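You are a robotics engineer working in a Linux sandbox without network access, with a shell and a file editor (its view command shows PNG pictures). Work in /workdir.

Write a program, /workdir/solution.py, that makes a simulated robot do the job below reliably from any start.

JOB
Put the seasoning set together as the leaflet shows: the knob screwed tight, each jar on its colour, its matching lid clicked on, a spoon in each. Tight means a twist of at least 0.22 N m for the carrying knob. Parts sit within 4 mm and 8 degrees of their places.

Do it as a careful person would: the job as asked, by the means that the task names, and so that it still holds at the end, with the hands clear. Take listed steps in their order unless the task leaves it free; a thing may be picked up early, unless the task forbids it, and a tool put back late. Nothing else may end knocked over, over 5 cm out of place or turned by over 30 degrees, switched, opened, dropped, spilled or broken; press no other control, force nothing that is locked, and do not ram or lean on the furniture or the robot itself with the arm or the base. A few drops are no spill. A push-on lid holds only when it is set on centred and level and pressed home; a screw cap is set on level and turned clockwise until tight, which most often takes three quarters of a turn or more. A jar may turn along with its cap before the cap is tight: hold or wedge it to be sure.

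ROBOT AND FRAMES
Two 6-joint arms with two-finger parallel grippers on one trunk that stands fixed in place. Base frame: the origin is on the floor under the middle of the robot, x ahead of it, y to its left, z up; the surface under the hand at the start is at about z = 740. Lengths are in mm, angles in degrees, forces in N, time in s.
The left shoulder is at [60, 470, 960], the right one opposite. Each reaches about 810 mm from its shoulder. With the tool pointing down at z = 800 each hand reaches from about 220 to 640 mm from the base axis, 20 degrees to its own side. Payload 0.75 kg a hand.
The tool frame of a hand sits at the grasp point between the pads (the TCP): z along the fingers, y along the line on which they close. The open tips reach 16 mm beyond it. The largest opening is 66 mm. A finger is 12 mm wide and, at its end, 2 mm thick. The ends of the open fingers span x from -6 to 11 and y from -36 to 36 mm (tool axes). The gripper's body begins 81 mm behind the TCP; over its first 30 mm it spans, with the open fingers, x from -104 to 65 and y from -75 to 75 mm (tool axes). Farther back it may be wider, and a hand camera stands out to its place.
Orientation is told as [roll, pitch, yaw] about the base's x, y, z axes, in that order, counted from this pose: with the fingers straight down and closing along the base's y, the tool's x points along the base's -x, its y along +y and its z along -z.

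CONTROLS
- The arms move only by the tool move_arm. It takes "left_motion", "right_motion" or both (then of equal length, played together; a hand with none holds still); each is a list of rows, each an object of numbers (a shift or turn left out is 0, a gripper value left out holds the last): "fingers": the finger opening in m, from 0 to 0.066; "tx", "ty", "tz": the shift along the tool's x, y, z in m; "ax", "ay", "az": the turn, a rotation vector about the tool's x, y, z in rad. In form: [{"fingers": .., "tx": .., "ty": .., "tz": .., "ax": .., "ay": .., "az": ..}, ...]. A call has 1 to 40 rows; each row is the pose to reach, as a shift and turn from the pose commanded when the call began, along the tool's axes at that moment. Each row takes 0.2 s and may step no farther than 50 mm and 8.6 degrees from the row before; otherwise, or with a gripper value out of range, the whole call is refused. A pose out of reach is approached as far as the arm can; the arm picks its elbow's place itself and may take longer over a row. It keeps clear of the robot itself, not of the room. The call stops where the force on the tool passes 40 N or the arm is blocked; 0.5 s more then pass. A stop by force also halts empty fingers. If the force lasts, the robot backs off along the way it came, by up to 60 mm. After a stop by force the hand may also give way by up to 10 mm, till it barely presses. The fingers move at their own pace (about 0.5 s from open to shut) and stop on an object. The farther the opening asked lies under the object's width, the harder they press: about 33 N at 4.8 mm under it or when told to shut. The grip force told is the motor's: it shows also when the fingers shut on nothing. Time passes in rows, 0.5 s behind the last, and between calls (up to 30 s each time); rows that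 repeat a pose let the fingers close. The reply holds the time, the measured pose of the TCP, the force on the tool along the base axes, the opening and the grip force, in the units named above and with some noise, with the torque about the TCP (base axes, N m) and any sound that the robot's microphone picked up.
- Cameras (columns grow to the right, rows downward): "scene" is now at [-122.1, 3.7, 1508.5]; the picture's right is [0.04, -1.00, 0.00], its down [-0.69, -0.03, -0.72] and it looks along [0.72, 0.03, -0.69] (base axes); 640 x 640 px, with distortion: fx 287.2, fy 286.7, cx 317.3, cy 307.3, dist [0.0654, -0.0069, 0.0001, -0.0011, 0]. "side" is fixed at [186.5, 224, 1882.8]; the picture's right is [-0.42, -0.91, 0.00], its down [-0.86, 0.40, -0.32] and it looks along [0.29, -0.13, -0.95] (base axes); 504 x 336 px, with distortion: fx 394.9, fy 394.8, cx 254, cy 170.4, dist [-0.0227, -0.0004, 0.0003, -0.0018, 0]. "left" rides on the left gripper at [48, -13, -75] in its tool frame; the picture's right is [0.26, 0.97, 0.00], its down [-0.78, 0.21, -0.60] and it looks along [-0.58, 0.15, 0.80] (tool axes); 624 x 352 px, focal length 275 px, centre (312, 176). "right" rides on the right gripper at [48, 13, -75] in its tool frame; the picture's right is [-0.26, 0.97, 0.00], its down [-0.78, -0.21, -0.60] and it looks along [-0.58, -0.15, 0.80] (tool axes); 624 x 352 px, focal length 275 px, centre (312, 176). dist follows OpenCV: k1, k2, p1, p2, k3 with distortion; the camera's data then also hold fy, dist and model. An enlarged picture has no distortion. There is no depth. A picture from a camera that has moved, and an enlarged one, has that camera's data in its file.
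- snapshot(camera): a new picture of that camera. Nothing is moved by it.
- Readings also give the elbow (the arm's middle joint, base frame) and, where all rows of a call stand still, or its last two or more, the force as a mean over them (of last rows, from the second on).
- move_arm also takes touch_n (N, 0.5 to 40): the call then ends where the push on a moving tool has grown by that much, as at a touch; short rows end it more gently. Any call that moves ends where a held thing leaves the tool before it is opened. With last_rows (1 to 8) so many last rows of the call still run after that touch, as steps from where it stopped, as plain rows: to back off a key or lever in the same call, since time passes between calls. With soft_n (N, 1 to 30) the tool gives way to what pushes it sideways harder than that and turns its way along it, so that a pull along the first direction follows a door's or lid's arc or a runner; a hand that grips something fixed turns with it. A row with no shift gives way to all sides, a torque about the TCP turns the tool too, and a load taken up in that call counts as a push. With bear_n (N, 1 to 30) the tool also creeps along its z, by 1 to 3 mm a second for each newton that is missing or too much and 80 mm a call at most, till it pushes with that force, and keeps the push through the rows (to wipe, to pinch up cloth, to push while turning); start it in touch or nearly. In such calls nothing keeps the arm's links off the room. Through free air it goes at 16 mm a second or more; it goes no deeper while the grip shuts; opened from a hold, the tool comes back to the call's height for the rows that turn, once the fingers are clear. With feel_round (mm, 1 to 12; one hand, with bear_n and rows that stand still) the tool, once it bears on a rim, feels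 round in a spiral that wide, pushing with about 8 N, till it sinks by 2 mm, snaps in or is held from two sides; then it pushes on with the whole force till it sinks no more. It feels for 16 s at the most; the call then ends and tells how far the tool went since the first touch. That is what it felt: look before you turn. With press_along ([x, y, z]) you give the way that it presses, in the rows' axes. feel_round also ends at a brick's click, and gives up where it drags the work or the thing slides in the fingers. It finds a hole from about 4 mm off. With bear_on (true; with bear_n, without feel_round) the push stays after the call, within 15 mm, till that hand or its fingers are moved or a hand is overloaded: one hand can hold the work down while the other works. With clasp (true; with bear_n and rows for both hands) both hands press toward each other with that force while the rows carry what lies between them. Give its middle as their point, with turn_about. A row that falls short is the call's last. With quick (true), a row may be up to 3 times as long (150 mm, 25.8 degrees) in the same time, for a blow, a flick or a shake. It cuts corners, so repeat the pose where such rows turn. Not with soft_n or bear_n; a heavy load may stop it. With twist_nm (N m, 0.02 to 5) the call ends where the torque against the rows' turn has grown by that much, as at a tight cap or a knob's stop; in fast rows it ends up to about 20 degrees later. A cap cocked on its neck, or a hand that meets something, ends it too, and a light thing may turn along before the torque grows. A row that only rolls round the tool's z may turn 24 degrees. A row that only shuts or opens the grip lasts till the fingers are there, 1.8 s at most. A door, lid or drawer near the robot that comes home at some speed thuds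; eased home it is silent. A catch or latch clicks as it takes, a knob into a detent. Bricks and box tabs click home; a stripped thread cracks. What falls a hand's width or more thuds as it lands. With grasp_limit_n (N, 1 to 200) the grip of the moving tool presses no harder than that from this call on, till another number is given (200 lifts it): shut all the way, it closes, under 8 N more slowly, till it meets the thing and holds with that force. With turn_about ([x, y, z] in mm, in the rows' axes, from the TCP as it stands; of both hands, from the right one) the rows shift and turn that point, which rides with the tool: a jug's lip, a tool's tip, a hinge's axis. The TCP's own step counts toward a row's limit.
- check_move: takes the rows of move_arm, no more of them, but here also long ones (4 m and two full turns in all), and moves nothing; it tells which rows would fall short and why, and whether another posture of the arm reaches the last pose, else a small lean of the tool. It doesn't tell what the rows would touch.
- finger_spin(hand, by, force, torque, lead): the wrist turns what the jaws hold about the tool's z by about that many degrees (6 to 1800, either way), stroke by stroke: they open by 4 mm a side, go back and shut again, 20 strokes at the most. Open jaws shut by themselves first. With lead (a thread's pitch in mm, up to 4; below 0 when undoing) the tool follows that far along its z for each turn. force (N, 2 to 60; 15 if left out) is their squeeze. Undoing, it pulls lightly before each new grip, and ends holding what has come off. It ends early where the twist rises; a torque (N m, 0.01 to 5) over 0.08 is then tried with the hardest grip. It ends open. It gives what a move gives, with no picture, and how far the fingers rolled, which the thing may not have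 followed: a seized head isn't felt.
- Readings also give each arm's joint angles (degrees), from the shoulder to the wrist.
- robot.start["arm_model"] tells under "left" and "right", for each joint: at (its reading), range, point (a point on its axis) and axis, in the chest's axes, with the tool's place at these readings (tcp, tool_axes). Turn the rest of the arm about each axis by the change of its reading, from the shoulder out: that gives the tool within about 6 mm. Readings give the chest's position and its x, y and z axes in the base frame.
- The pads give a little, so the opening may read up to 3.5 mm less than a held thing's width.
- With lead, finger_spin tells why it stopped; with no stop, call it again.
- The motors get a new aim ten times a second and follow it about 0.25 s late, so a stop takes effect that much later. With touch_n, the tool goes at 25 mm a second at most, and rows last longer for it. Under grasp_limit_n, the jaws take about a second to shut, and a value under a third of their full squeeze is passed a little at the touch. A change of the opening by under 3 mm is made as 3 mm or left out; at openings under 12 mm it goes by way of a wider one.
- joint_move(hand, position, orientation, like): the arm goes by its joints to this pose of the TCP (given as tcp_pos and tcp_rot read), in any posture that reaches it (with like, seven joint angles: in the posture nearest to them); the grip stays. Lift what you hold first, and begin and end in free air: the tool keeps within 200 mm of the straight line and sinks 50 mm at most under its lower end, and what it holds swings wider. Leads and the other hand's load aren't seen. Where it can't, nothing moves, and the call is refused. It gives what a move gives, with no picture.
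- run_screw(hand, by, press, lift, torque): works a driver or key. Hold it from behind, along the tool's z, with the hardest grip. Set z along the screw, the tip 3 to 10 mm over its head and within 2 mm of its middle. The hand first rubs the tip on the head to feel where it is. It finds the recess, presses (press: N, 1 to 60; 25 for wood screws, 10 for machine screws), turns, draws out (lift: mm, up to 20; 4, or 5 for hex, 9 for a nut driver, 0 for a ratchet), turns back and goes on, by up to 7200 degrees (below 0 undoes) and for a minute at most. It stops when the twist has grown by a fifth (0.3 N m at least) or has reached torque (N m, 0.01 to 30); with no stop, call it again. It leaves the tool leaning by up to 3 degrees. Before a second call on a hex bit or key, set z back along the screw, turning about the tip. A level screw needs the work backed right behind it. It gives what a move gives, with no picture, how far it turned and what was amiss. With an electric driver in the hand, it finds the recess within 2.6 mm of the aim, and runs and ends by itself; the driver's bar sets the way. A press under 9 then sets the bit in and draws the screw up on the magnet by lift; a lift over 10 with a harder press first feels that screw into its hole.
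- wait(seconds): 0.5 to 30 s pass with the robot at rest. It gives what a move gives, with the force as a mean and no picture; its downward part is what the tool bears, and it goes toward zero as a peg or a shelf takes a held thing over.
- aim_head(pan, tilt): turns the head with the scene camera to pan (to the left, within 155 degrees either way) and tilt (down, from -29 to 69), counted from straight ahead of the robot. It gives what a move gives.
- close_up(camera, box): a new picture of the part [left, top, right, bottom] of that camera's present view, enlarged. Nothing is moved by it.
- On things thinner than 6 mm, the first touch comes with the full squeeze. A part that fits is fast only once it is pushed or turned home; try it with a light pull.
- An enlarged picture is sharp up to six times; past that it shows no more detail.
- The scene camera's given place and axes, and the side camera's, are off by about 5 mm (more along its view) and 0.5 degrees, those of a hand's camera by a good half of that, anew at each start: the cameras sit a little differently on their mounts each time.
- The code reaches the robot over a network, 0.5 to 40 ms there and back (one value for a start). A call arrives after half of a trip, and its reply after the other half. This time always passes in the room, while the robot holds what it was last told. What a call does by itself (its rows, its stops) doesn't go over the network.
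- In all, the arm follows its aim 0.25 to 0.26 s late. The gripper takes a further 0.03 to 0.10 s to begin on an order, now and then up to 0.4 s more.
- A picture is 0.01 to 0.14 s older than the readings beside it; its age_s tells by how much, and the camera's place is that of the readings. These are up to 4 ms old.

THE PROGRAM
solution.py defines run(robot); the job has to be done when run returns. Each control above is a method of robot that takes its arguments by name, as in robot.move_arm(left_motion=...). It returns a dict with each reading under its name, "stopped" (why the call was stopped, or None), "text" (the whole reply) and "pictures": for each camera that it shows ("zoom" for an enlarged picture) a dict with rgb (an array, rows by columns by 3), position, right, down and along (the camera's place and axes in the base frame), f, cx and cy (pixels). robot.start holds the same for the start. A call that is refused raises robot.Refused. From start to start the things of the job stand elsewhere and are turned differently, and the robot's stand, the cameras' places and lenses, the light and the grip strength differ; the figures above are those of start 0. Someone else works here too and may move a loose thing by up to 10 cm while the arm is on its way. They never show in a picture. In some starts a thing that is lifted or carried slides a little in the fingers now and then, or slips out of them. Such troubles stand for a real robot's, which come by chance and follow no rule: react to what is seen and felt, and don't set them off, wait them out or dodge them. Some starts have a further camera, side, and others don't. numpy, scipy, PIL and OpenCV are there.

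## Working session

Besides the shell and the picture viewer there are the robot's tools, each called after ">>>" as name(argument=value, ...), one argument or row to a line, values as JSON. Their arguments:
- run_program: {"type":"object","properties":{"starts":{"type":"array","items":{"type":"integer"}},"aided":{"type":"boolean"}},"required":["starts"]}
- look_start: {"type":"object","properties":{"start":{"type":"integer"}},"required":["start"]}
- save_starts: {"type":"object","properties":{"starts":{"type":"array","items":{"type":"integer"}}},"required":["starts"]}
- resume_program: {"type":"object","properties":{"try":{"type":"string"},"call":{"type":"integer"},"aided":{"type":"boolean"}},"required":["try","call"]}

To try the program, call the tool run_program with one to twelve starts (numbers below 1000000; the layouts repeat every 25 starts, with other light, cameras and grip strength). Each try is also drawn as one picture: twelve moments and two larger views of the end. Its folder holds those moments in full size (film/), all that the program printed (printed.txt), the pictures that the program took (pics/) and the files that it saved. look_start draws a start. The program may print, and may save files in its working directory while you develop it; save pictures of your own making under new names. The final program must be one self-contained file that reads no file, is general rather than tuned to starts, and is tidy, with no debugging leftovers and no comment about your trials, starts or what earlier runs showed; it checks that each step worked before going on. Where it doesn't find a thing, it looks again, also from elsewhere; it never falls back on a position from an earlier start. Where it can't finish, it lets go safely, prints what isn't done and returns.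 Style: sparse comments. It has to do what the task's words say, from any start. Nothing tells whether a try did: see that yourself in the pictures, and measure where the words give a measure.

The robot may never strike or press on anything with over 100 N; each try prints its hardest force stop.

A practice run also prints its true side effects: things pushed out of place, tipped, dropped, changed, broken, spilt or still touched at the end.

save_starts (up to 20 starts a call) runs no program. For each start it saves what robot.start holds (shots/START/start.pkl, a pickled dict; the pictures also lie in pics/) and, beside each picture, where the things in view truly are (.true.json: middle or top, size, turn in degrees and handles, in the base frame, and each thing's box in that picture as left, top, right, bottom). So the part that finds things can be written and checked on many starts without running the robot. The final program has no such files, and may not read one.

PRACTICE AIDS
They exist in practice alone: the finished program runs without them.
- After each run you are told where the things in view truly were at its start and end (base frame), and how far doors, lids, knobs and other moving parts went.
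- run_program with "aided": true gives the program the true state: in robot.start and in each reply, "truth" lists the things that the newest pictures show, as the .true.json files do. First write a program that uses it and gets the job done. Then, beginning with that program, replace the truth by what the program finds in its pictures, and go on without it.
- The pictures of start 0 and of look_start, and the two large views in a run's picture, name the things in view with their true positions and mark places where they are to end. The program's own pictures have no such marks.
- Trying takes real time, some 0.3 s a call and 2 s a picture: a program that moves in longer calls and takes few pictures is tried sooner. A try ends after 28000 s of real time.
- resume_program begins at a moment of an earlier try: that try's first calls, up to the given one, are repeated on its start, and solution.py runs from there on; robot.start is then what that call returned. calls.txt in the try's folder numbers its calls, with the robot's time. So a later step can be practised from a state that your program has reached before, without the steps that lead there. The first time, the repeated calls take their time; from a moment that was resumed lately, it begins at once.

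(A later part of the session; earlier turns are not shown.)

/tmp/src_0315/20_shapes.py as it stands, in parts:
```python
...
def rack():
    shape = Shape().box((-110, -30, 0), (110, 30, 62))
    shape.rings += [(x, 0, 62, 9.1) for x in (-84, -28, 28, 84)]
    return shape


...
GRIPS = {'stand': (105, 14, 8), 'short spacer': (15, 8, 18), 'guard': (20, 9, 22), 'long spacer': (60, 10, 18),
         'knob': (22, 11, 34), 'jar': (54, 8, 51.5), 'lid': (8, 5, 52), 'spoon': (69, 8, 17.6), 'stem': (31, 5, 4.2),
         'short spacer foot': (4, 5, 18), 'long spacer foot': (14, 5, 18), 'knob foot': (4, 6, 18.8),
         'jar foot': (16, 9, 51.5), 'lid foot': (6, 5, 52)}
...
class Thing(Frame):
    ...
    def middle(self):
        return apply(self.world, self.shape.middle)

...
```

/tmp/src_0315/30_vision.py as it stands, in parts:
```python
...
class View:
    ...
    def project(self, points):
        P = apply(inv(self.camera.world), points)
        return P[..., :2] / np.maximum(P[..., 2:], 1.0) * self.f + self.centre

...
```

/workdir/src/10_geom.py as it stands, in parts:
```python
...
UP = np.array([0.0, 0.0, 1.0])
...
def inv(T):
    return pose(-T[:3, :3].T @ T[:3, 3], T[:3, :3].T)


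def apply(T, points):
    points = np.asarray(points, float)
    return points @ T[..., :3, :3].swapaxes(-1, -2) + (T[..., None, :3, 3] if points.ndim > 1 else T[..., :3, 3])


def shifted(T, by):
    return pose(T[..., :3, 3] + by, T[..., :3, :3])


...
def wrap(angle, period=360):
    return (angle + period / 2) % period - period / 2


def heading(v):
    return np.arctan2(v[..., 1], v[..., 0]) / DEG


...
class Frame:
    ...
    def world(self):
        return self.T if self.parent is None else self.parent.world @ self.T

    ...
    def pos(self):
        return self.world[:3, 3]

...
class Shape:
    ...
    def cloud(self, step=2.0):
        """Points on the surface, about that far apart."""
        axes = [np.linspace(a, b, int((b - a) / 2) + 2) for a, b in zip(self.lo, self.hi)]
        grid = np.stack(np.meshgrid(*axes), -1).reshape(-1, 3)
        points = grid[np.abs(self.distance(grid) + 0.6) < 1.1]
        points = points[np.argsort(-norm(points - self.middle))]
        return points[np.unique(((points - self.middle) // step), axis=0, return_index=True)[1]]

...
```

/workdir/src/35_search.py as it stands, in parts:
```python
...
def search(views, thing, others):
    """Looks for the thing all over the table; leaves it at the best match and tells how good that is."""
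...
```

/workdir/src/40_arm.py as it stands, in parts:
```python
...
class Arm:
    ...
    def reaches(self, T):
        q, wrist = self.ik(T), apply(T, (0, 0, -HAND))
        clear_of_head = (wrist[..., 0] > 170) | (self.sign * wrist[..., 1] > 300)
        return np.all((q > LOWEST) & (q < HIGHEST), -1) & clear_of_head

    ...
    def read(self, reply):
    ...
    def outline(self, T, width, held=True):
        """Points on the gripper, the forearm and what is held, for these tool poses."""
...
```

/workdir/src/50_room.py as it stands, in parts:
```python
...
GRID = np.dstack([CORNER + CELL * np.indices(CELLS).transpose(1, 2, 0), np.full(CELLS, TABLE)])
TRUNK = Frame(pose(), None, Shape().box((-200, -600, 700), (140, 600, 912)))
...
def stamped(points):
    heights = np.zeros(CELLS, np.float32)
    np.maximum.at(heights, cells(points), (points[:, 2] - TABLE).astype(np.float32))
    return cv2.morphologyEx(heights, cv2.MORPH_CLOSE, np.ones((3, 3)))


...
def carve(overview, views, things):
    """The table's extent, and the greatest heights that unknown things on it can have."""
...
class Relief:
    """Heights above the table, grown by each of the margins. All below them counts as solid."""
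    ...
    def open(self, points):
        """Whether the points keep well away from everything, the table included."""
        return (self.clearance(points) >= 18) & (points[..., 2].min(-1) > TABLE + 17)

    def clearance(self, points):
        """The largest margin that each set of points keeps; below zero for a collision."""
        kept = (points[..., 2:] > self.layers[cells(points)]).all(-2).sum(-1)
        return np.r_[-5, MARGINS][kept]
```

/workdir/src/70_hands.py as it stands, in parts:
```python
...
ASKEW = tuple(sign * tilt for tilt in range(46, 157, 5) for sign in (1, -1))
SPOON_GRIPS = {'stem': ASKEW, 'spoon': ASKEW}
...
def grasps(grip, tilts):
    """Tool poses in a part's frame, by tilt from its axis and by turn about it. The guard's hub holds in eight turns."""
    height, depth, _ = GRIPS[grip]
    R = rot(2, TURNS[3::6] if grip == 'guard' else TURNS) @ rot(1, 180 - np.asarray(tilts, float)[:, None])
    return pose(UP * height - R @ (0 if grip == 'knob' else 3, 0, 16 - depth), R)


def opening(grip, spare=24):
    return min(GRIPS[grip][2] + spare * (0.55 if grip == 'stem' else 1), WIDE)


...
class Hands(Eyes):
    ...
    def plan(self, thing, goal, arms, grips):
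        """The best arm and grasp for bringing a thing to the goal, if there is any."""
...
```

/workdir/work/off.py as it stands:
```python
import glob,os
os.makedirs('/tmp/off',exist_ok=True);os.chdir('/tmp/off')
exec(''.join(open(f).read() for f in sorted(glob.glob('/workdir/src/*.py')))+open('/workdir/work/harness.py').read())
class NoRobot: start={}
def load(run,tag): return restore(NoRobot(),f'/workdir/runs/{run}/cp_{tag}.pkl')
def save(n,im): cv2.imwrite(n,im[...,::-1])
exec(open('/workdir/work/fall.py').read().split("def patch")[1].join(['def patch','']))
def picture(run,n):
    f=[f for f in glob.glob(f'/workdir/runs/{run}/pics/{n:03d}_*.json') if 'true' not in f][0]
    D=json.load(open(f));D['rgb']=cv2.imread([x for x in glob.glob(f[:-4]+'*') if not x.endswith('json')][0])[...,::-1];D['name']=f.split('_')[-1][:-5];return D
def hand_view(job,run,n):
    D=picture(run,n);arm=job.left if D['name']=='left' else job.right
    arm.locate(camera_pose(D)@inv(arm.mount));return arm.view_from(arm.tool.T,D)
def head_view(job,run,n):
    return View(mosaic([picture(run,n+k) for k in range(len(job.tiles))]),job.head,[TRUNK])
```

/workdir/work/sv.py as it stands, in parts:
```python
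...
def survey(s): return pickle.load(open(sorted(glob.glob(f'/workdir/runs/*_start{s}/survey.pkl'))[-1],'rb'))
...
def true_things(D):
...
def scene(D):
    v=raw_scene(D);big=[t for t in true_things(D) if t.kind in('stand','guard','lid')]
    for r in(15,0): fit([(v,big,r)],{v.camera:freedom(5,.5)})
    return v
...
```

View /workdir/work/t.png

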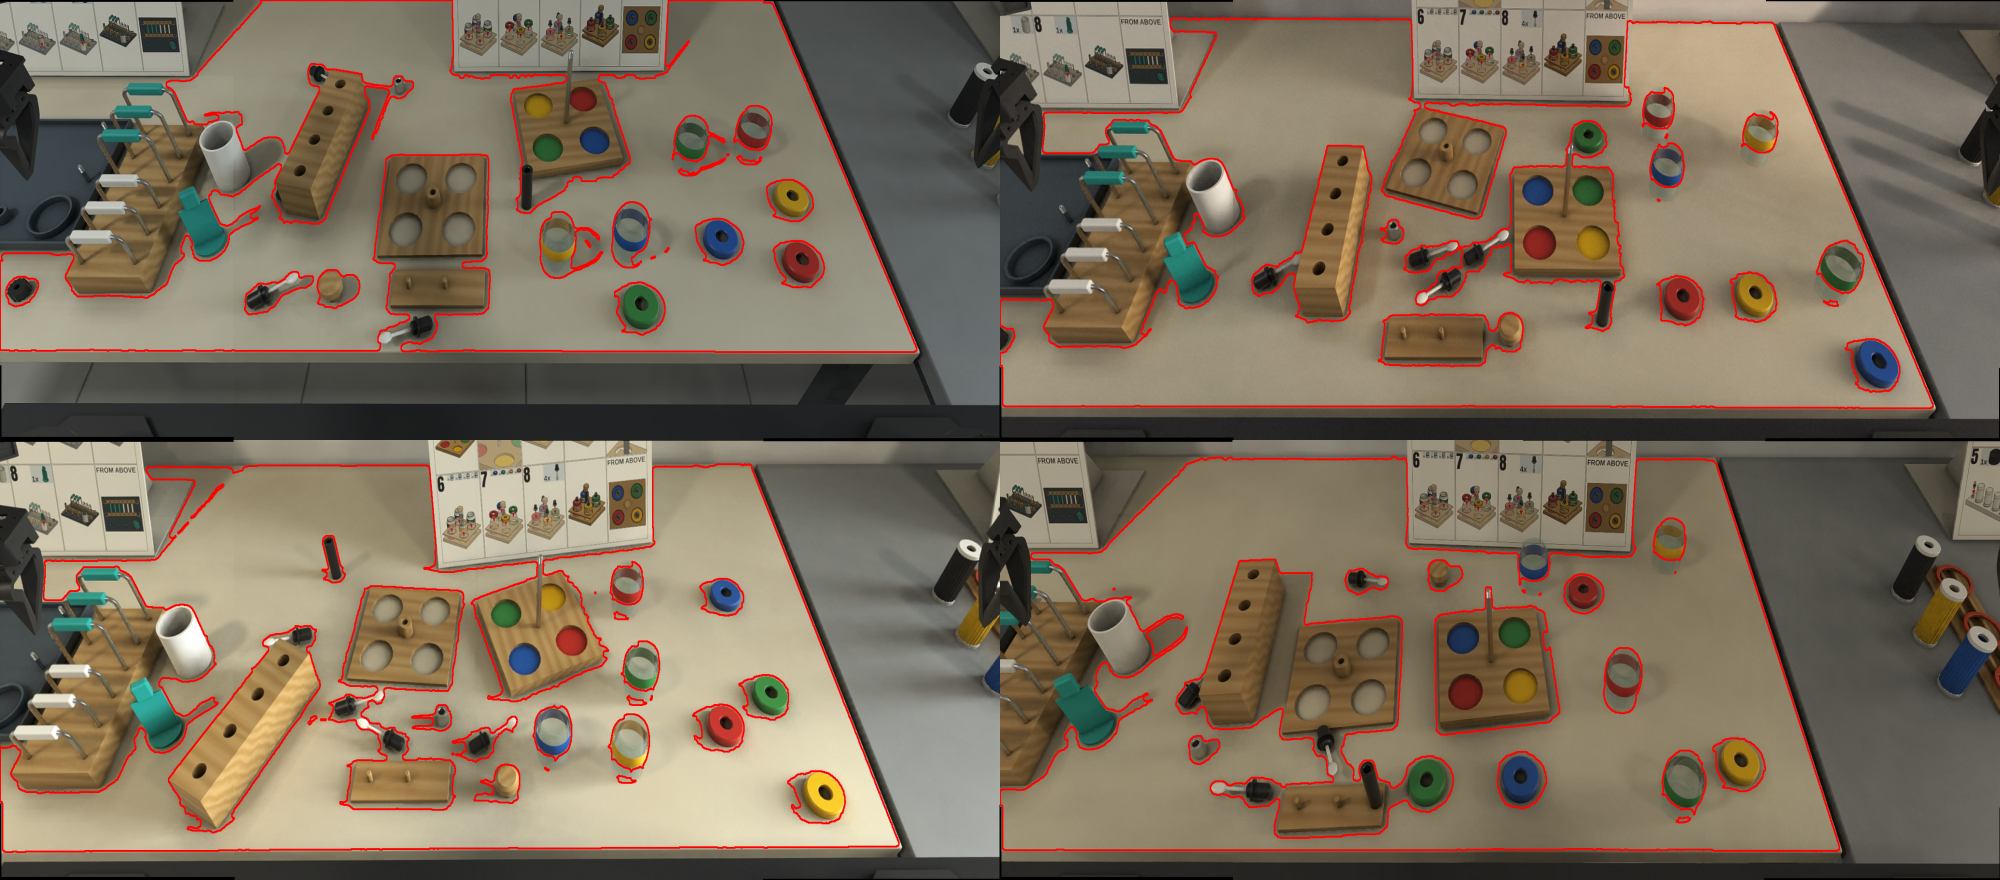

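```bash
cd /workdir && python3 - <<'E'
exec(open('/workdir/work/off.py').read())
ims=[]
for run in ('032_start34','032_start29','032_start26','032_start25','031_start28'):
    job=load(run,'finding_the_stand')
    fs=sorted(glob.glob(f'/workdir/runs/{run}/pics/*_zoom.png'));n=int(fs[0].split('/')[-1][:3])
    v=head_view(job,run,n);im=v.rgb.copy()
    c=job.clutter;idx=np.argwhere((c>0));idx=idx[(idx%3==0).all(1)]
    P=GRID[idx[:,0],idx[:,1]]+c[idx[:,0],idx[:,1]][:,None]*UP
    for p,h in zip(v.project(P),c[idx[:,0],idx[:,1]]):
        if h<250: cv2.circle(im,(int(p[0]),int(p[1])),1,(255,0,0),-1)
    ims.append(im[:,:640])
    sub=c[(380-60)//2:(660-60)//2:10,(380+800)//2:(640+800)//2:10][::-1,::-1]
    print(run);print(sub.astype(int))
save('/workdir/work/t.png',np.hstack([i[:700] for i in ims[:3]]))
E
```

```text
032_start34
[[  0   0   0   0   0   0   0   0   0   0   0   0   0]
 [250   0   0   0   0   0   0   0   0   0   0   0   0]
 [250 250   0   0   0   0   0   0  10  20  10   0   0]
 [250 250 250   0   0   0   0   0  20  30  30   0   0]
 [250 250 250 250   0   0   0   0  30  30   0   0   0]
 [250 250 250 250 250   0   0   0   0   0   0   0   0]
 [250 250 250 250 250   0   0   0   0   0   0   0   0]
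 [250 250 250 250 250 250   0   0   0   0   0   0   0]
 [250 250 250 250 250 250 250   0   0   0   0   0   0]
 [250 250 250 250 250 250 250  10   0   0   0   0   0]
 [250 250 250 250 250 250 250 250   0   0   0   0   0]
 [250 250 250 250 250   0 250 250   0   0   0   0   0]
 [250 250 250 250 250   0   0   0   0   0   0   0   0]
 [250 250 250 250 250   0   0   0   0   0   0   0   0]]
032_start29
[[  0   0   0   0   0   0   0   0   0   0   0   0   0]
 [  0   0   0   0   0   0   0   0   0   0   0   0   0]
 [  0   0   0   0   0   0   0   0   0   0   0   0   0]
 [ 70   0   0  10  10   0   0   0   0   0   0   0   0]
 [100  90  20  20  30  30   0   0   0   0   0   0   0]
 [120 120  50  50  40  50  50   0   0   0   0   0   0]
 [140 140 140  70  70  70  70   0   0   0   0   0   0]
 [150 160 160 160  90  80  90  90   0   0   0   0   0]
 [140 170 180 180 180 110 100 100   0   0   0   0   0]
 [150 160 190 200 200   0 130 110   0   0   0   0   0]
 [170 170 180 210 220   0   0   0   0   0   0   0   0]
 [190 190 190 200 230 240   0   0   0   0   0   0   0]
 [210 210 210 210 220 250 250   0   0   0   0   0   0]
 [250 230 230 230 230 250 250 250   0   0   0   0   0]]
032_start26
[[  0   0   0   0   0   0   0   0   0   0   0   0   0]
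 [  0   0   0   0   0   0   0   0   0   0   0   0   0]
 [  0   0   0   0   0   0   0   0   0   0   0   0   0]
 [ 10  10  20   0   0   0   0   0   0   0   0   0   0]
 [ 40  40  40  40   0   0   0   0   0   0   0   0   0]
 [140  60  60  60  60   0   0   0   0   0   0   0   0]
 [150 160  80  80  80  90   0   0   0   0   0   0   0]
 [170 170 180 100 100 110 110   0   0   0   0   0   0]
 [180 190 190 200 130 120 130   0   0   0   0   0   0]
 [180 200 210   0   0   0   0   0   0   0   0   0   0]
 [190 200 220 230   0   0   0   0   0   0   0   0   0]
 [200 210 220 240 250   0   0   0   0   0   0   0   0]
 [250 250 230 240 250 250  10   0   0   0   0   0   0]
 [250 250 250   0 250 250  40   0   0   0   0   0   0]]
032_start25
[[  0   0   0   0   0   0   0   0   0   0   0   0   0]
 [  0   0   0   0   0   0   0   0   0   0   0   0   0]
 [  0   0   0   0   0   0   0   0   0   0   0   0   0]
 [  0   0   0   0   0   0   0   0   0   0   0   0   0]
 [  0   0   0   0   0   0   0   0   0   0   0   0   0]
 [  0   0   0   0   0   0   0   0   0   0   0   0   0]
 [  0   0   0   0   0   0   0   0   0   0   0   0   0]
 [  0   0   0   0   0   0   0   0   0   0   0   0   0]
 [250   0   0   0   0   0   0   0   0   0   0   0   0]
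 [250 250   0   0   0   0   0   0   0   0   0   0   0]
 [250 250 250   0   0   0   0   0   0   0   0   0   0]
 [  0 250 250   0   0   0   0   0   0   0   0   0   0]
 [  0   0   0   0   0   0   0   0   0   0   0   0   0]
 [  0   0   0   0   0   0   0   0   0   0   0   0   0]]
031_start28
[[  0   0   0   0   0   0   0   0   0   0   0   0   0]
 [  0   0   0   0   0   0   0   0   0   0   0   0   0]
 [  0   0   0   0   0   0   0   0   0   0   0   0   0]
 [  0   0   0   0   0   0   0   0   0   0   0   0   0]
 [  0  10  20   0   0   0   0   0   0   0   0   0   0]
 [ 10  20  30  40   0   0   0   0   0   0   0   0   0]
 [ 90  40  20  10   0   0   0   0   0   0   0   0   0]
 [110  40   0   0   0   0   0   0   0   0   0   0   0]
 [140   0   0   0   0   0   0   0   0   0   0   0   0]
 [  0   0   0   0   0   0   0   0   0   0   0   0   0]
 [  0   0   0   0   0   0   0   0   0   0   0   0   0]
 [  0   0   0   0   0   0   0   0   0   0   0   0   0]
 [250   0   0   0   0   0   0   0   0   0   0   0   0]
 [250   0   0   0   0   0   0   0   0   0   0   0   0]]
```

View /workdir/work/t.png

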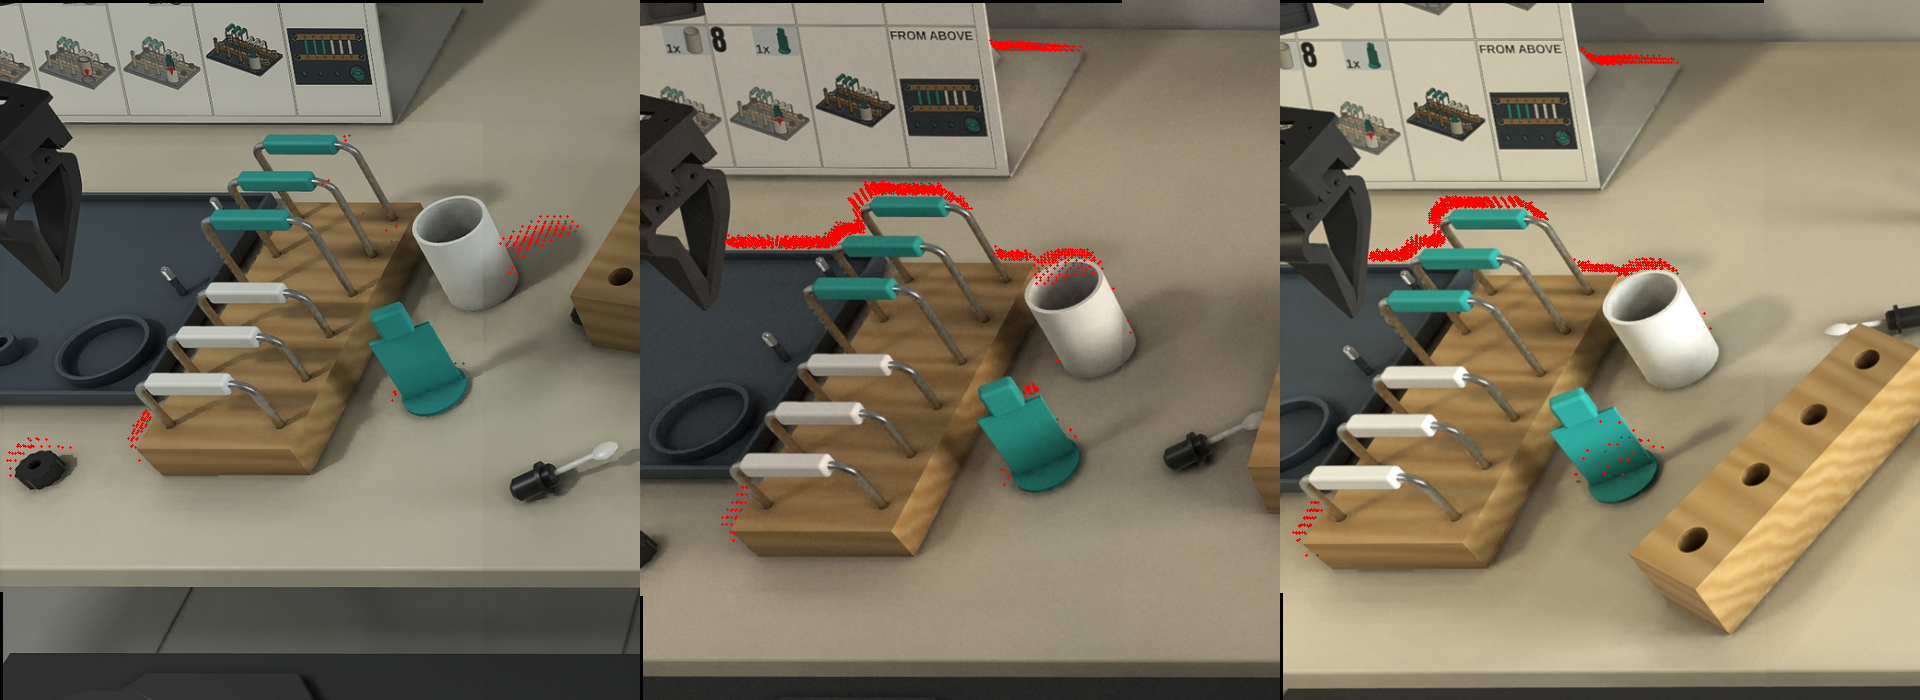

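```bash
cd /workdir && ls runs/031_start34 | grep cp_; grep -n "spoon" runs/031_start34/log.txt | grep -v "measure\|hold\|inspect" | tail -40; cat runs/031_start34/printed.txt | tail -20
```

```text
cp_blue_jar.pkl
cp_blue_lid.pkl
cp_finding_the_parts.pkl
cp_finding_the_stand.pkl
cp_green_jar.pkl
cp_green_lid.pkl
cp_guard.pkl
cp_knob.pkl
cp_long_spacer.pkl
cp_moving_the_stand.pkl
cp_rec1.pkl
cp_rec10.pkl
cp_rec2.pkl
cp_rec3.pkl
cp_rec4.pkl
cp_rec5.pkl
cp_rec6.pkl
cp_rec7.pkl
cp_rec8.pkl
cp_rec9.pkl
cp_red_jar.pkl
cp_red_lid.pkl
cp_short_spacer.pkl
cp_spoon_red_jar.pkl
cp_spoon_yellow_jar.pkl
cp_yellow_jar.pkl
cp_yellow_lid.pkl
35:[97] examine spoon 0.75 0.29 [733. 371. 749.] [ 0.59  0.79 -0.18]
36:[97] examine spoon 0.21 0.29 [733. 371. 749.] [ 0.59  0.79 -0.18]
37:[101] examine spoon 0.68 0.73 [734. 372. 752.] [ 0.59  0.78 -0.19]
38:[101] examine spoon 0.18 0.73 [734. 372. 752.] [ 0.59  0.78 -0.19]
434:[835] fetch spoon None
436:[838] sight spoon 0.78 [-2.5 -6.2  2.1]
437:[842] gripped spoon 2.7 [-1.3  0.2 -0. ]
439:[844] handover spoon 5.9 [[0.41, -0.71, -0.57], [340.0, 0.0, 1060.0]] [ 0.39  0.71 -0.58] [ 0.17 -0.   -0.98]
441:[849] take spoon 0.7 0.78 0.83 [ 1.9 -2.4 -3.3  0.1  0.1  0.4]
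442:[851] take spoon 0.75 0.62 0.0 [ 0.7 -1.7 -3.7 -0.  -0.2  0.5]
443:[854] gripped spoon 16.4 [-0.3 -0.1 -0.1]
456:== spoon_red_jar call 876 t=1503.3 real=1896 incalls=1110
457:[876] fetch spoon None
459:[880] sight spoon 0.82 [-8.6  0.5 -2. ]
460:[884] gripped spoon 2.9 [3.1 3.1 1.3]
462:[886] handover spoon 6.0 [[0.41, -0.71, -0.57], [340.0, -60.0, 1060.0]] [-0.36  0.65 -0.67] [ 0.  0. -1.]
464:[891] take spoon 0.48 0.91 [ 1.7 -1.7 -2.7 -0.1  0.6 -0.1]
465:[893] take spoon 0.61 0.88 [ 2.3 -1.5 -3.7 -0.3  0.9 -0. ]
466:[896] gripped spoon 16.5 [0.4 1.2 0.6]
479:== spoon_yellow_jar call 918 t=1571.7 real=1949 incalls=1159
480:** FAILED Mishap('the spoon is nowhere to be seen')
483:[990] found spoon 0.52 [501. 393. 784.]
484:[994] examine spoon 0.62 0.55 [535. 384. 756.] [-0.99  0.11 -0.08]
485:[994] examine spoon 0.26 0.55 [535. 384. 756.] [-0.99  0.11 -0.08]
486:[994] fetch spoon None
487:** FAILED Mishap('the spoon cannot be taken where it is')
490:[1003] fetch spoon None
491:** FAILED Mishap('the spoon cannot be taken where it is')
494:[1011] found spoon 0.27 [ 446. -580.  754.]
495:[1011] fetch spoon None
496:** FAILED Mishap('the spoon cannot be taken where it is')
499:[1019] found spoon 0.25 [ 446. -580.  754.]
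500:[1019] fetch spoon None
501:** FAILED Mishap('the spoon cannot be taken where it is')
504:[1027] found spoon 0.25 [ 446. -580.  754.]
505:[1027] fetch spoon None
506:** FAILED Mishap('the spoon cannot be taken where it is')
509:[1035] found spoon 0.29 [ 446. -580.  754.]
510:[1035] fetch spoon None
511:** FAILED Mishap('the spoon cannot be taken where it is')
[214] STOP stopped in row 5 (right hand): the force on the tool passed its limit at 40 N (the reading
Trouble with moving the stand: the right arm did not get through: stopped in row 5 (right hand): the force on the tool passed its limit at 40 N (the readings are from after the stop); the commanded pose is now the measured one.
  [214] FAR 215 right [ -1.   1. -42.] [33. 47. 56. -2. 38.  2.] 
Trouble with moving the stand: the right arm did not get through: it fell short.
  [216] [217] STOP stopped in row 6 (right hand): the force on the tool passed its limit at 40 N (the reading
Trouble with moving the stand: the right arm did not get through: stopped in row 6 (right hand): the force on the tool passed its limit at 40 N (the readings are from after the stop); the commanded pose is now the measured one.
  [217] Trouble with guard: the guard does not go in.
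  [370] Trouble with spoon in the green jar: the spoon is nowhere to be seen.
  [963] Trouble with spoon in the green jar: the spoon cannot be taken where it is.
  [994] Trouble with spoon in the green jar: the spoon cannot be taken where it is.
  [1003] Trouble with spoon in the green jar: the spoon cannot be taken where it is.
  [1011] Trouble with spoon in the green jar: the spoon cannot be taken where it is.
  [1019] Trouble with spoon in the green jar: the spoon cannot be taken where it is.
  [1027] Trouble with spoon in the green jar: the spoon cannot be taken where it is.
['spoon in the green jar', 'spoon in the blue jar'] real 2155
```

```bash
cd /workdir && python3 - <<'E'
exec(open('/workdir/work/off.py').read())
for k in range(5,9):
    job=load('031_start34',f'rec{k}');print(k,job.robot.n,[s.middle.round() for s in job.spoons if s in job.things and s.parent is None])
job=load('031_start34','rec6')
sp=[s for s in job.spoons if s in job.things and s.parent is None][0];rack=job.parts['rack']
print('in rack frame',apply(inv(rack.T),apply(sp.T,[(0,0,0),(0,0,31),(0,0,56),(0,0,78)])))
relief=job.relief([sp]);arm=job.left
for grip in('stem','spoon'):
    G=grasps(grip,ASKEW);T=sp.world@G
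    r=arm.reaches(T)&arm.reaches(shifted(T,30*UP));print(grip,r.sum())
    for name,rel in(('all',relief),('no clutter',Relief(np.max([stamped(apply(rack.T,rack.shape.cloud()))],0))),('clutter only',Relief(job.clutter))):
        for w in (opening(grip),GRIPS[grip][2]+8):
            c=rel.clearance(arm.outline(T[r],w,False));print('  ',name,w,dict(zip(*np.unique(c,return_counts=True))))
E
```

```text
5 963 []
6 994 [array([535., 384., 756.])]
7 1003 [array([535., 384., 756.])]
8 1011 [array([ 446., -580.,  754.]), array([535., 384., 756.])]
in rack frame [[ 20.68 -45.4   19.64]
 [ 51.49 -42.84  17.36]
 [ 76.33 -40.77  15.52]
 [ 98.2  -38.95  13.91]]
stem 548
   all 17.400000000000002 {np.int64(-5): np.int64(548)}
   all 12.2 {np.int64(-5): np.int64(548)}
   no clutter 17.400000000000002 {np.int64(-5): np.int64(530), np.int64(0): np.int64(18)}
   no clutter 12.2 {np.int64(-5): np.int64(433), np.int64(0): np.int64(94), np.int64(2): np.int64(21)}
   clutter only 17.400000000000002 {np.int64(-5): np.int64(347), np.int64(0): np.int64(5), np.int64(2): np.int64(6), np.int64(4): np.int64(6), np.int64(8): np.int64(3), np.int64(12): np.int64(18), np.int64(18): np.int64(27), np.int64(26): np.int64(136)}
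   clutter only 12.2 {np.int64(-5): np.int64(347), np.int64(0): np.int64(5), np.int64(2): np.int64(6), np.int64(4): np.int64(6), np.int64(8): np.int64(3), np.int64(12): np.int64(12), np.int64(18): np.int64(29), np.int64(26): np.int64(140)}
spoon 639
   all 41.6 {np.int64(-5): np.int64(639)}
   all 25.6 {np.int64(-5): np.int64(639)}
   no clutter 41.6 {np.int64(-5): np.int64(639)}
   no clutter 25.6 {np.int64(-5): np.int64(639)}
   clutter only 41.6 {np.int64(-5): np.int64(590), np.int64(0): np.int64(2), np.int64(2): np.int64(2), np.int64(4): np.int64(5), np.int64(8): np.int64(8), np.int64(12): np.int64(8), np.int64(18): np.int64(13), np.int64(26): np.int64(11)}
   clutter only 25.6 {np.int64(-5): np.int64(574), np.int64(0): np.int64(5), np.int64(2): np.int64(3), np.int64(4): np.int64(5), np.int64(8): np.int64(7), np.int64(12): np.int64(9), np.int64(18): np.int64(15), np.int64(26): np.int64(21)}
```

```bash
cd /workdir && cat work/det.py; python3 - <<'E'
import json,glob
f=glob.glob('/workdir/shots/2/pics/*.true.json')
for x in f:
    d=json.load(open(x)); d=d if isinstance(d,list) else d.get('things',d)
    print(x,len(d));
    for t in d:
        if 'stopper' in t['name']: print('  ',t)
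E
```

```text
exec(open('/workdir/work/sv.py').read())
def wanted(): return [Thing(k) for k in('stand','rack','guard','peg board')]+[Thing(k,None,c) for k in('lid','jar') for c in COLOURS]+[Thing(k) for k in('knob','long spacer')+('spoon',)*4+('short spacer',)]
for s in map(int,sys.argv[1:]):
    D=survey(s);v=scene(D);T=true_things(D);F=[];t0=time.time();line=[]
    for t in wanted():
        sc=search([v],t,F)
        c=[o for o in T if o.name==t.name];e=''
        if c:
            o=min(c,key=lambda o:norm(o.middle-t.middle));d=norm(o.middle-t.middle);a=angle_between(o.axis,t.axis)
            if t.kind.endswith('spacer'): a=min(a,180-a)
            if d>4 or a>6: e=f'!{d:.0f}/{a:.0f}'
        line.append(f'{sc*100:.0f}{e}')
        if sc>.3: F.append(t)
    print(s,' '.join(line),f'{time.time()-t0:.0f}s',flush=True)
    save(f'/tmp/det{s}.png',overlay(v,F)[:,250:-250])
/workdir/shots/2/pics/000_side.true.json 16
   {'name': 'stopper spoon', 'centre': [373.0, 441.0, 786.0], 'size': [25.0, 25.0, 78.0], 'yaw': 121.0, 'tilt': 8, 'foot_top_z': [745.0, 827.0], 'box': [151, 241, 161, 249]}
   {'name': 'stopper spoon', 'centre': [364.0, 489.0, 755.0], 'size': [25.0, 25.0, 78.0], 'yaw': -170.0, 'tilt': 101, 'foot_top_z': [734.0, 777.0], 'box': [135, 248, 157, 264]}
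   {'name': 'stopper spoon', 'centre': [551.0, 171.0, 755.0], 'size': [25.0, 25.0, 78.0], 'yaw': -10.0, 'tilt': 101, 'foot_top_z': [734.0, 777.0], 'box': [206, 152, 226, 159]}
   {'name': 'stopper spoon', 'centre': [353.0, 377.0, 755.0], 'size': [25.0, 25.0, 78.0], 'yaw': 83.0, 'tilt': 101, 'foot_top_z': [734.0, 777.0]}
/workdir/shots/2/pics/000_scene.true.json 16
   {'name': 'stopper spoon', 'centre': [373.0, 441.0, 786.0], 'size': [25.0, 25.0, 78.0], 'yaw': 121.0, 'tilt': 8, 'foot_top_z': [745.0, 827.0], 'box': [187, 303, 200, 318]}
   {'name': 'stopper spoon', 'centre': [364.0, 489.0, 755.0], 'size': [25.0, 25.0, 78.0], 'yaw': -170.0, 'tilt': 101, 'foot_top_z': [734.0, 777.0], 'box': [169, 316, 193, 323]}
   {'name': 'stopper spoon', 'centre': [551.0, 171.0, 755.0], 'size': [25.0, 25.0, 78.0], 'yaw': -10.0, 'tilt': 101, 'foot_top_z': [734.0, 777.0], 'box': [278, 278, 298, 288]}
   {'name': 'stopper spoon', 'centre': [353.0, 377.0, 755.0], 'size': [25.0, 25.0, 78.0], 'yaw': 83.0, 'tilt': 101, 'foot_top_z': [734.0, 777.0], 'box': [208, 314, 222, 333]}
/workdir/shots/2/pics/000_right.true.json 16
   {'name': 'stopper spoon', 'centre': [373.0, 441.0, 786.0], 'size': [25.0, 25.0, 78.0], 'yaw': 121.0, 'tilt': 8, 'foot_top_z': [745.0, 827.0]}
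   {'name': 'stopper spoon', 'centre': [364.0, 489.0, 755.0], 'size': [25.0, 25.0, 78.0], 'yaw': -170.0, 'tilt': 101, 'foot_top_z': [734.0, 777.0]}
   {'name': 'stopper spoon', 'centre': [551.0, 171.0, 755.0], 'size': [25.0, 25.0, 78.0], 'yaw': -10.0, 'tilt': 101, 'foot_top_z': [734.0, 777.0]}
   {'name': 'stopper spoon', 'centre': [353.0, 377.0, 755.0], 'size': [25.0, 25.0, 78.0], 'yaw': 83.0, 'tilt': 101, 'foot_top_z': [734.0, 777.0]}
/workdir/shots/2/pics/000_left.true.json 16
   {'name': 'stopper spoon', 'centre': [373.0, 441.0, 786.0], 'size': [25.0, 25.0, 78.0], 'yaw': 121.0, 'tilt': 8, 'foot_top_z': [745.0, 827.0], 'box': [466, 91, 509, 113]}
   {'name': 'stopper spoon', 'centre': [364.0, 489.0, 755.0], 'size': [25.0, 25.0, 78.0], 'yaw': -170.0, 'tilt': 101, 'foot_top_z': [734.0, 777.0], 'box': [484, 86, 535, 105]}
   {'name': 'stopper spoon', 'centre': [551.0, 171.0, 755.0], 'size': [25.0, 25.0, 78.0], 'yaw': -10.0, 'tilt': 101, 'foot_top_z': [734.0, 777.0], 'box': [233, 131, 279, 161]}
   {'name': 'stopper spoon', 'centre': [353.0, 377.0, 755.0], 'size': [25.0, 25.0, 78.0], 'yaw': 83.0, 'tilt': 101, 'foot_top_z': [734.0, 777.0], 'box': [417, 31, 464, 90]}
```

```bash
cd /workdir && cat work/sv.py; python3 - <<'E'
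exec(open('/workdir/work/sv.py').read())
ims=[]
for s in range(15):
    D=survey(s);v=scene(D);t=Thing('rack');search([v],t,[])
    T=true_things(D);print(s,t.pos[:2].round(),[(apply(inv(t.T),o.middle).round().astype(int).tolist(),round(wrap(heading(o.axis)-heading(t.T[:3,0]),180))) for o in T if o.kind=='spoon' and np.abs(apply(inv(t.T),o.middle)[1])<90 and np.abs(apply(inv(t.T),o.middle)[0])<160])
    c=v.project(t.middle).astype(int);x0=max(c[0]-200,0);y0=max(c[1]-190,0);im=v.rgb[y0:y0+380,x0:x0+400];im=np.pad(im,((0,380-im.shape[0]),(0,400-im.shape[1]),(0,0)));ims.append(im)
save('/workdir/work/t.png',np.vstack([np.hstack(ims[i:i+5]) for i in (0,5,10)]))
E
```

```text
import glob,pickle,sys,time
exec(''.join(open(f).read() for f in sorted(glob.glob('/workdir/src/*.py'))))
np.set_printoptions(precision=2, suppress=True, linewidth=200)
def survey(s): return pickle.load(open(sorted(glob.glob(f'/workdir/runs/*_start{s}/survey.pkl'))[-1],'rb'))
def hand_view(h):
    tool=Frame(h['tool']);cam=Frame(h['mount'],tool)
    fingers=[Frame(pose((0,s*h['w']/2,0)),tool,FINGERS[s]) for s in FINGERS]
    return View(dict(rgb=h['rgb'],f=h['f'],cx=h['centre'][0]+.5,cy=h['centre'][1]+.5),cam,fingers)
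def save(name,rgb): cv2.imwrite(name,np.ascontiguousarray(rgb[...,::-1]))
def raw_scene(D): return View(mosaic(D['tiles']),Frame(camera_pose(D['tiles'][0])))
NAMES={'seasoning stand base':'stand','short spacer':'short spacer','jar guard':'guard','long spacer':'long spacer','carrying knob':'knob'}
def true_things(D):
    out=[];seen=set()
    for t in D['truth']+D['truth2']:
        n=t['name'];c=np.array(t['centre']);key=(n,tuple(c))
        if key in seen: continue
        seen.add(key)
        kind=NAMES.get(n) or ('spoon' if n=='stopper spoon' else n.split()[-1]);col=n.split()[0] if kind in('jar','lid') else None
        R=rot(2,t['yaw'])@rot(0,t.get('tilt',0))
        h={'stand':150,'guard':28}.get(kind,t['size'][2])
        out.append(Thing(kind,pose(c-R[:,2]*h/2,R),col))
    return out
def scene(D):
    v=raw_scene(D);big=[t for t in true_things(D) if t.kind in('stand','guard','lid')]
    for r in(15,0): fit([(v,big,r)],{v.camera:freedom(5,.5)})
    return v
def overlay(v,things,im=None,col=(0,255,0)):
    im=np.ascontiguousarray(v.rgb.copy()) if im is None else im
    for t in things:
        for p in Outline(v,t,things,3).uv:
            if np.abs(p).max()<1e4: cv2.circle(im,(int(p[0]*16),int(p[1]*16)),10,col,-1,cv2.LINE_AA,4)
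    return im
0 [498. 345.] [([134, -14, 17], 59)]
1 [368. 392.] [([-140, -55, 18], -41)]
2 [492. 444.] [([-119, -4, 47], 31), ([-128, 45, 16], -80), ([-139, -68, 15], -7)]
3 [498. 438.] [([53, -62, 16], -35)]
4 [450. 280.] [([55, -79, 16], -64)]
5 [481. 400.] [([-33, 70, 15], 82)]
6 [442. 370.] [([59, 90, 16], -16)]
7 [501. 281.] [([-148, -21, 16], 60), ([-108, 88, 17], 70)]
8 [441. 313.] [([-61, -79, 16], -1), ([-142, 32, 15], 59)]
9 [579. 327.] [([-141, -68, 16], 62), ([56, -46, 16], -1)]
10 [565. 283.] [([-29, -50, 15], 17)]
11 [529. 477.] [([66, 54, 15], -31)]
12 [450. 280.] [([-143, -27, 17], -79), ([143, 47, 16], -55), ([35, -42, 17], 0), ([125, -64, 16], -28)]
13 [405. 349.] [([125, -52, 16], 61)]
14 [451. 330.] [([-135, 0, 15], -82), ([42, -65, 16], -43)]
```

View /workdir/work/t.png

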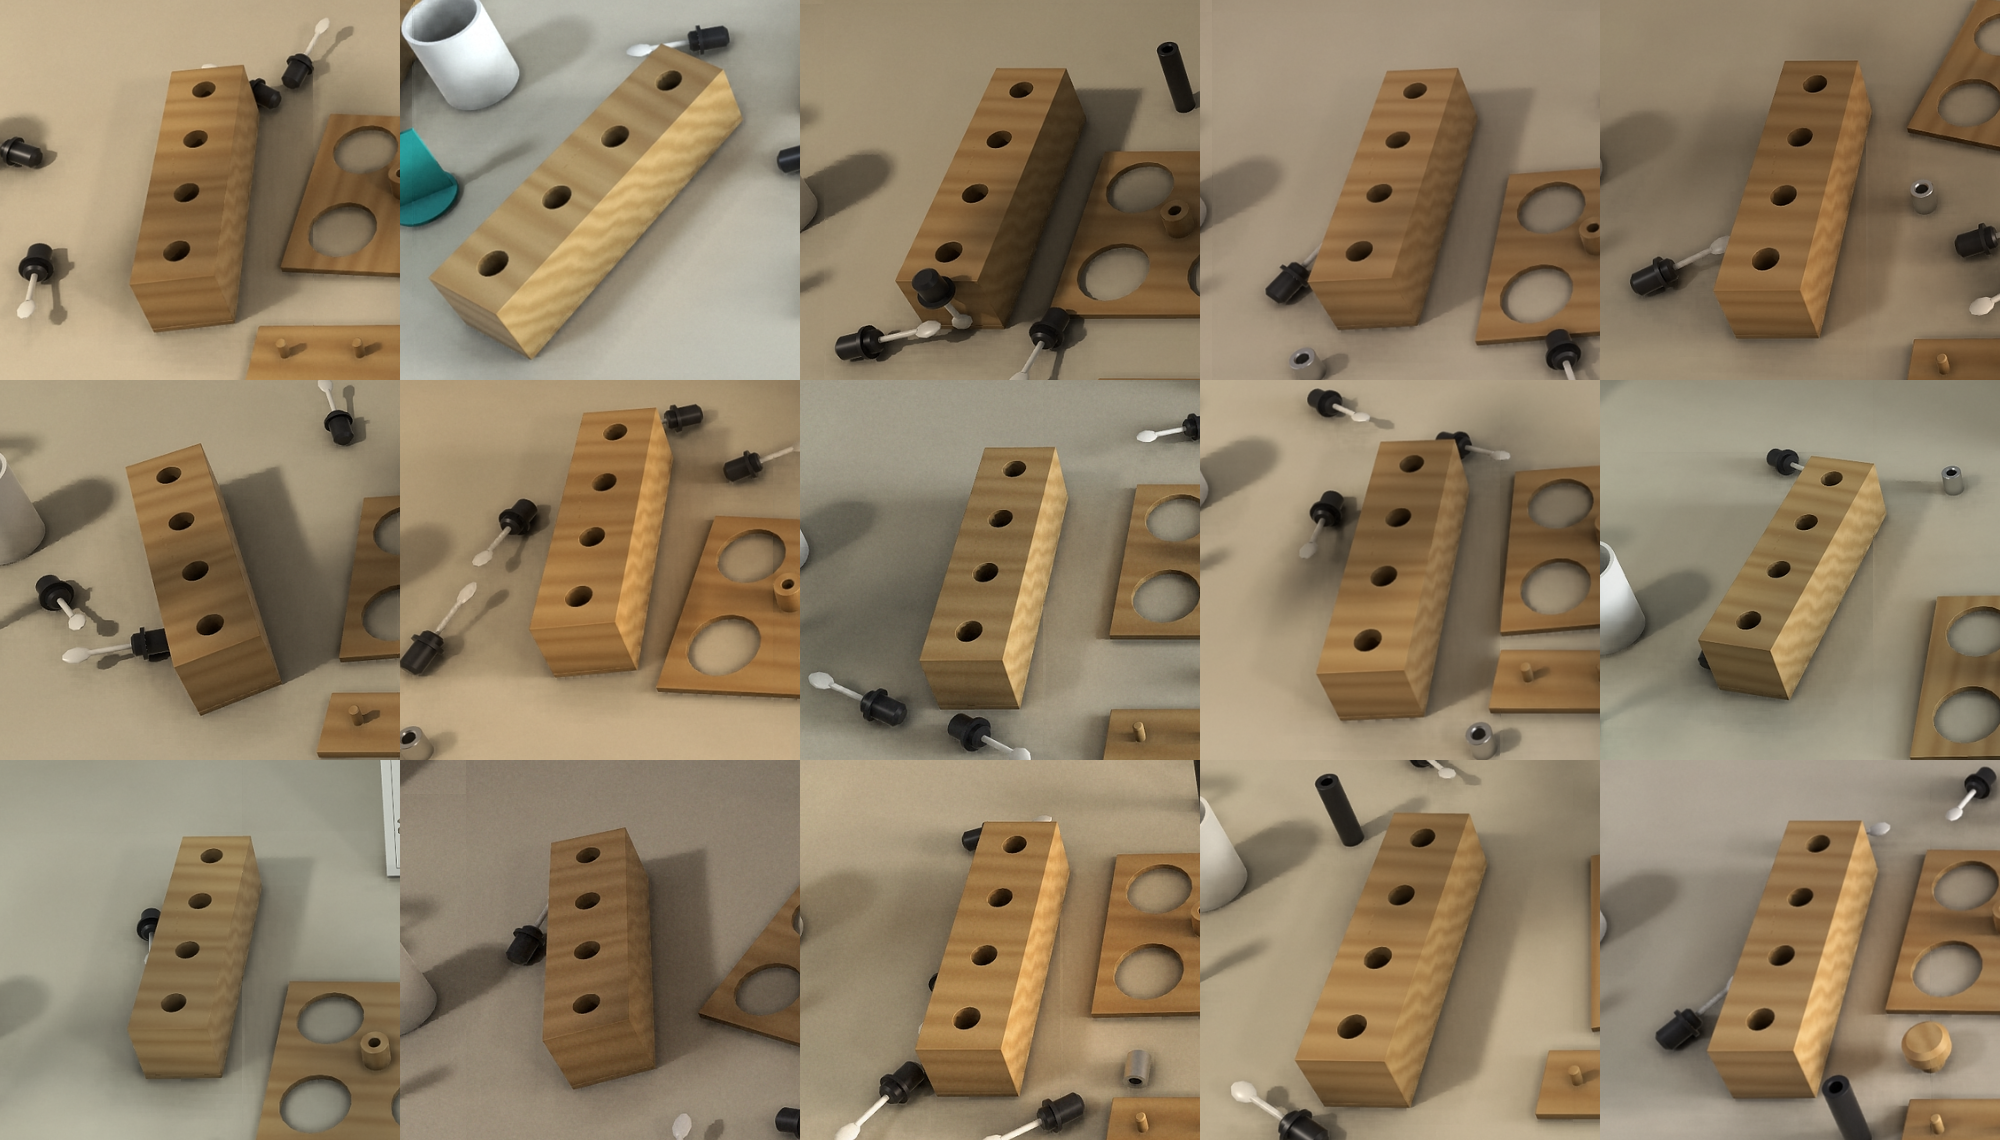

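```bash
cd /workdir && cat > work/sp.py <<'E'
exec(open('/workdir/work/off.py').read())
import sys
src=open('/workdir/work/sv.py').read().split('\n',3)[3];exec(src)
job=load('031_start34','rec6')
def setup(s):
    f=f'/tmp/sp{s}.pkl'
    if not os.path.exists(f):
        D=survey(s);v=scene(D);v.blockers=[TRUNK];T=true_things(D);extra=[]
        for k in('rack','peg board'):
            t=Thing(k);search([v],t,T+extra);extra.append(t)
        sc=carve(v,[],T+extra);pickle.dump(([(t.kind,t.T) for t in T+extra if t.kind in('spoon','rack','peg board')],sc),open(f,'wb'))
    L,(job.surface,job.clutter)=pickle.load(open(f,'rb'));job.things=[Thing(k,T) for k,T in L];job.failures=0
    return [t for t in job.things if t.kind=='spoon']
if __name__=='__main__':
  for s in map(int,sys.argv[1:]):
    line=[]
    for t in setup(s):
        p=job.plan(t,None,job.arms,SPOON_GRIPS)
        if p:
            T=t.world@p.grasp;c=job.relief([t]).clearance(p.arm.outline(T,opening(p.grip),False))
        line.append(f'{t.middle[:2].round()} '+(f'{p.arm.side[0]} {p.grip} {p.cost:.0f} m{c}' if p else 'NONE'))
    print(s,' | '.join(line),flush=True)
E
python3 work/sp.py 0 1 2 3 4 5 6 7 8 9 10 11 12 13 14
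```

```text
0 [563. 540.] l stem 1 m26 | [420. 459.] l stem 0 m26 | [633. 348.] l stem 46 m0 | [675. 294.] l stem 2 m18
1 [366.  27.] l stem 0 m26 | [368. 199.] l stem 1 m18 | [518. 381.] l stem 1 m18 | [413. 239.] l stem 1 m12
2 [373. 441.] l spoon 8 m4 | [364. 489.] l spoon 6 m12 | [551. 171.] l stem 1 m26 | [353. 377.] l stem 0 m18
3 [341. 272.] l stem 1 m18 | [441. 496.] l stem 4 m8 | [293. 383.] l stem 0 m26 | [616. 262.] l stem 1 m26
4 [371. 110.] l stem 0 m18 | [432.  38.] l stem 0 m26 | [421. 121.] l stem 1 m18 | [395. 359.] l stem 1 m12
5 [420. 446.] l stem 7 m8 | [659. 155.] l stem 2 m26 | [460. 504.] l stem 46 m0 | [684. 343.] l stem 1 m26
6 [618. 374.] l stem 1 m18 | [400. 481.] l stem 1 m18 | [578. 267.] l stem 1 m26 | [489. 466.] l stem 0 m18
7 [294. 154.] l stem 0 m18 | [352. 260.] l stem 1 m18 | [392. 369.] l stem 1 m18 | [680. 160.] l stem 7 m18
8 [618.  94.] l stem 1 m26 | [633. 416.] l stem 0 m26 | [497. 395.] l stem 1 m18 | [584. 288.] l stem 4 m8
9 [352. 357.] l stem 0 m26 | [297. 151.] l stem 0 m18 | [730. 367.] l stem 8 m8 | [532. 382.] NONE
10 [349. 214.] l stem 0 m26 | [338. 115.] l stem 1 m12 | [593. 334.] l stem 8 m4 | [635.  47.] l stem 8 m18
11 [339. 363.] l stem 0 m18 | [574. 549.] l stem 7 m4 | [281. 418.] l stem 0 m26 | [372. 264.] l stem 1 m18
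12 [593. 307.] l stem 3 m8 | [307. 233.] l stem 1 m12 | [415. 322.] NONE | [325. 344.] l stem 0 m18
13 [610. 205.] l stem 2 m18 | [617. 386.] l stem 0 m26 | [597.  95.] l stem 1 m26 | [281. 402.] l stem 4 m8
14 [586. 330.] l stem 6 m4 | [409. 396.] l stem 3 m12 | [634. 231.] l stem 0 m26 | [617. 145.] l stem 3 m26
```

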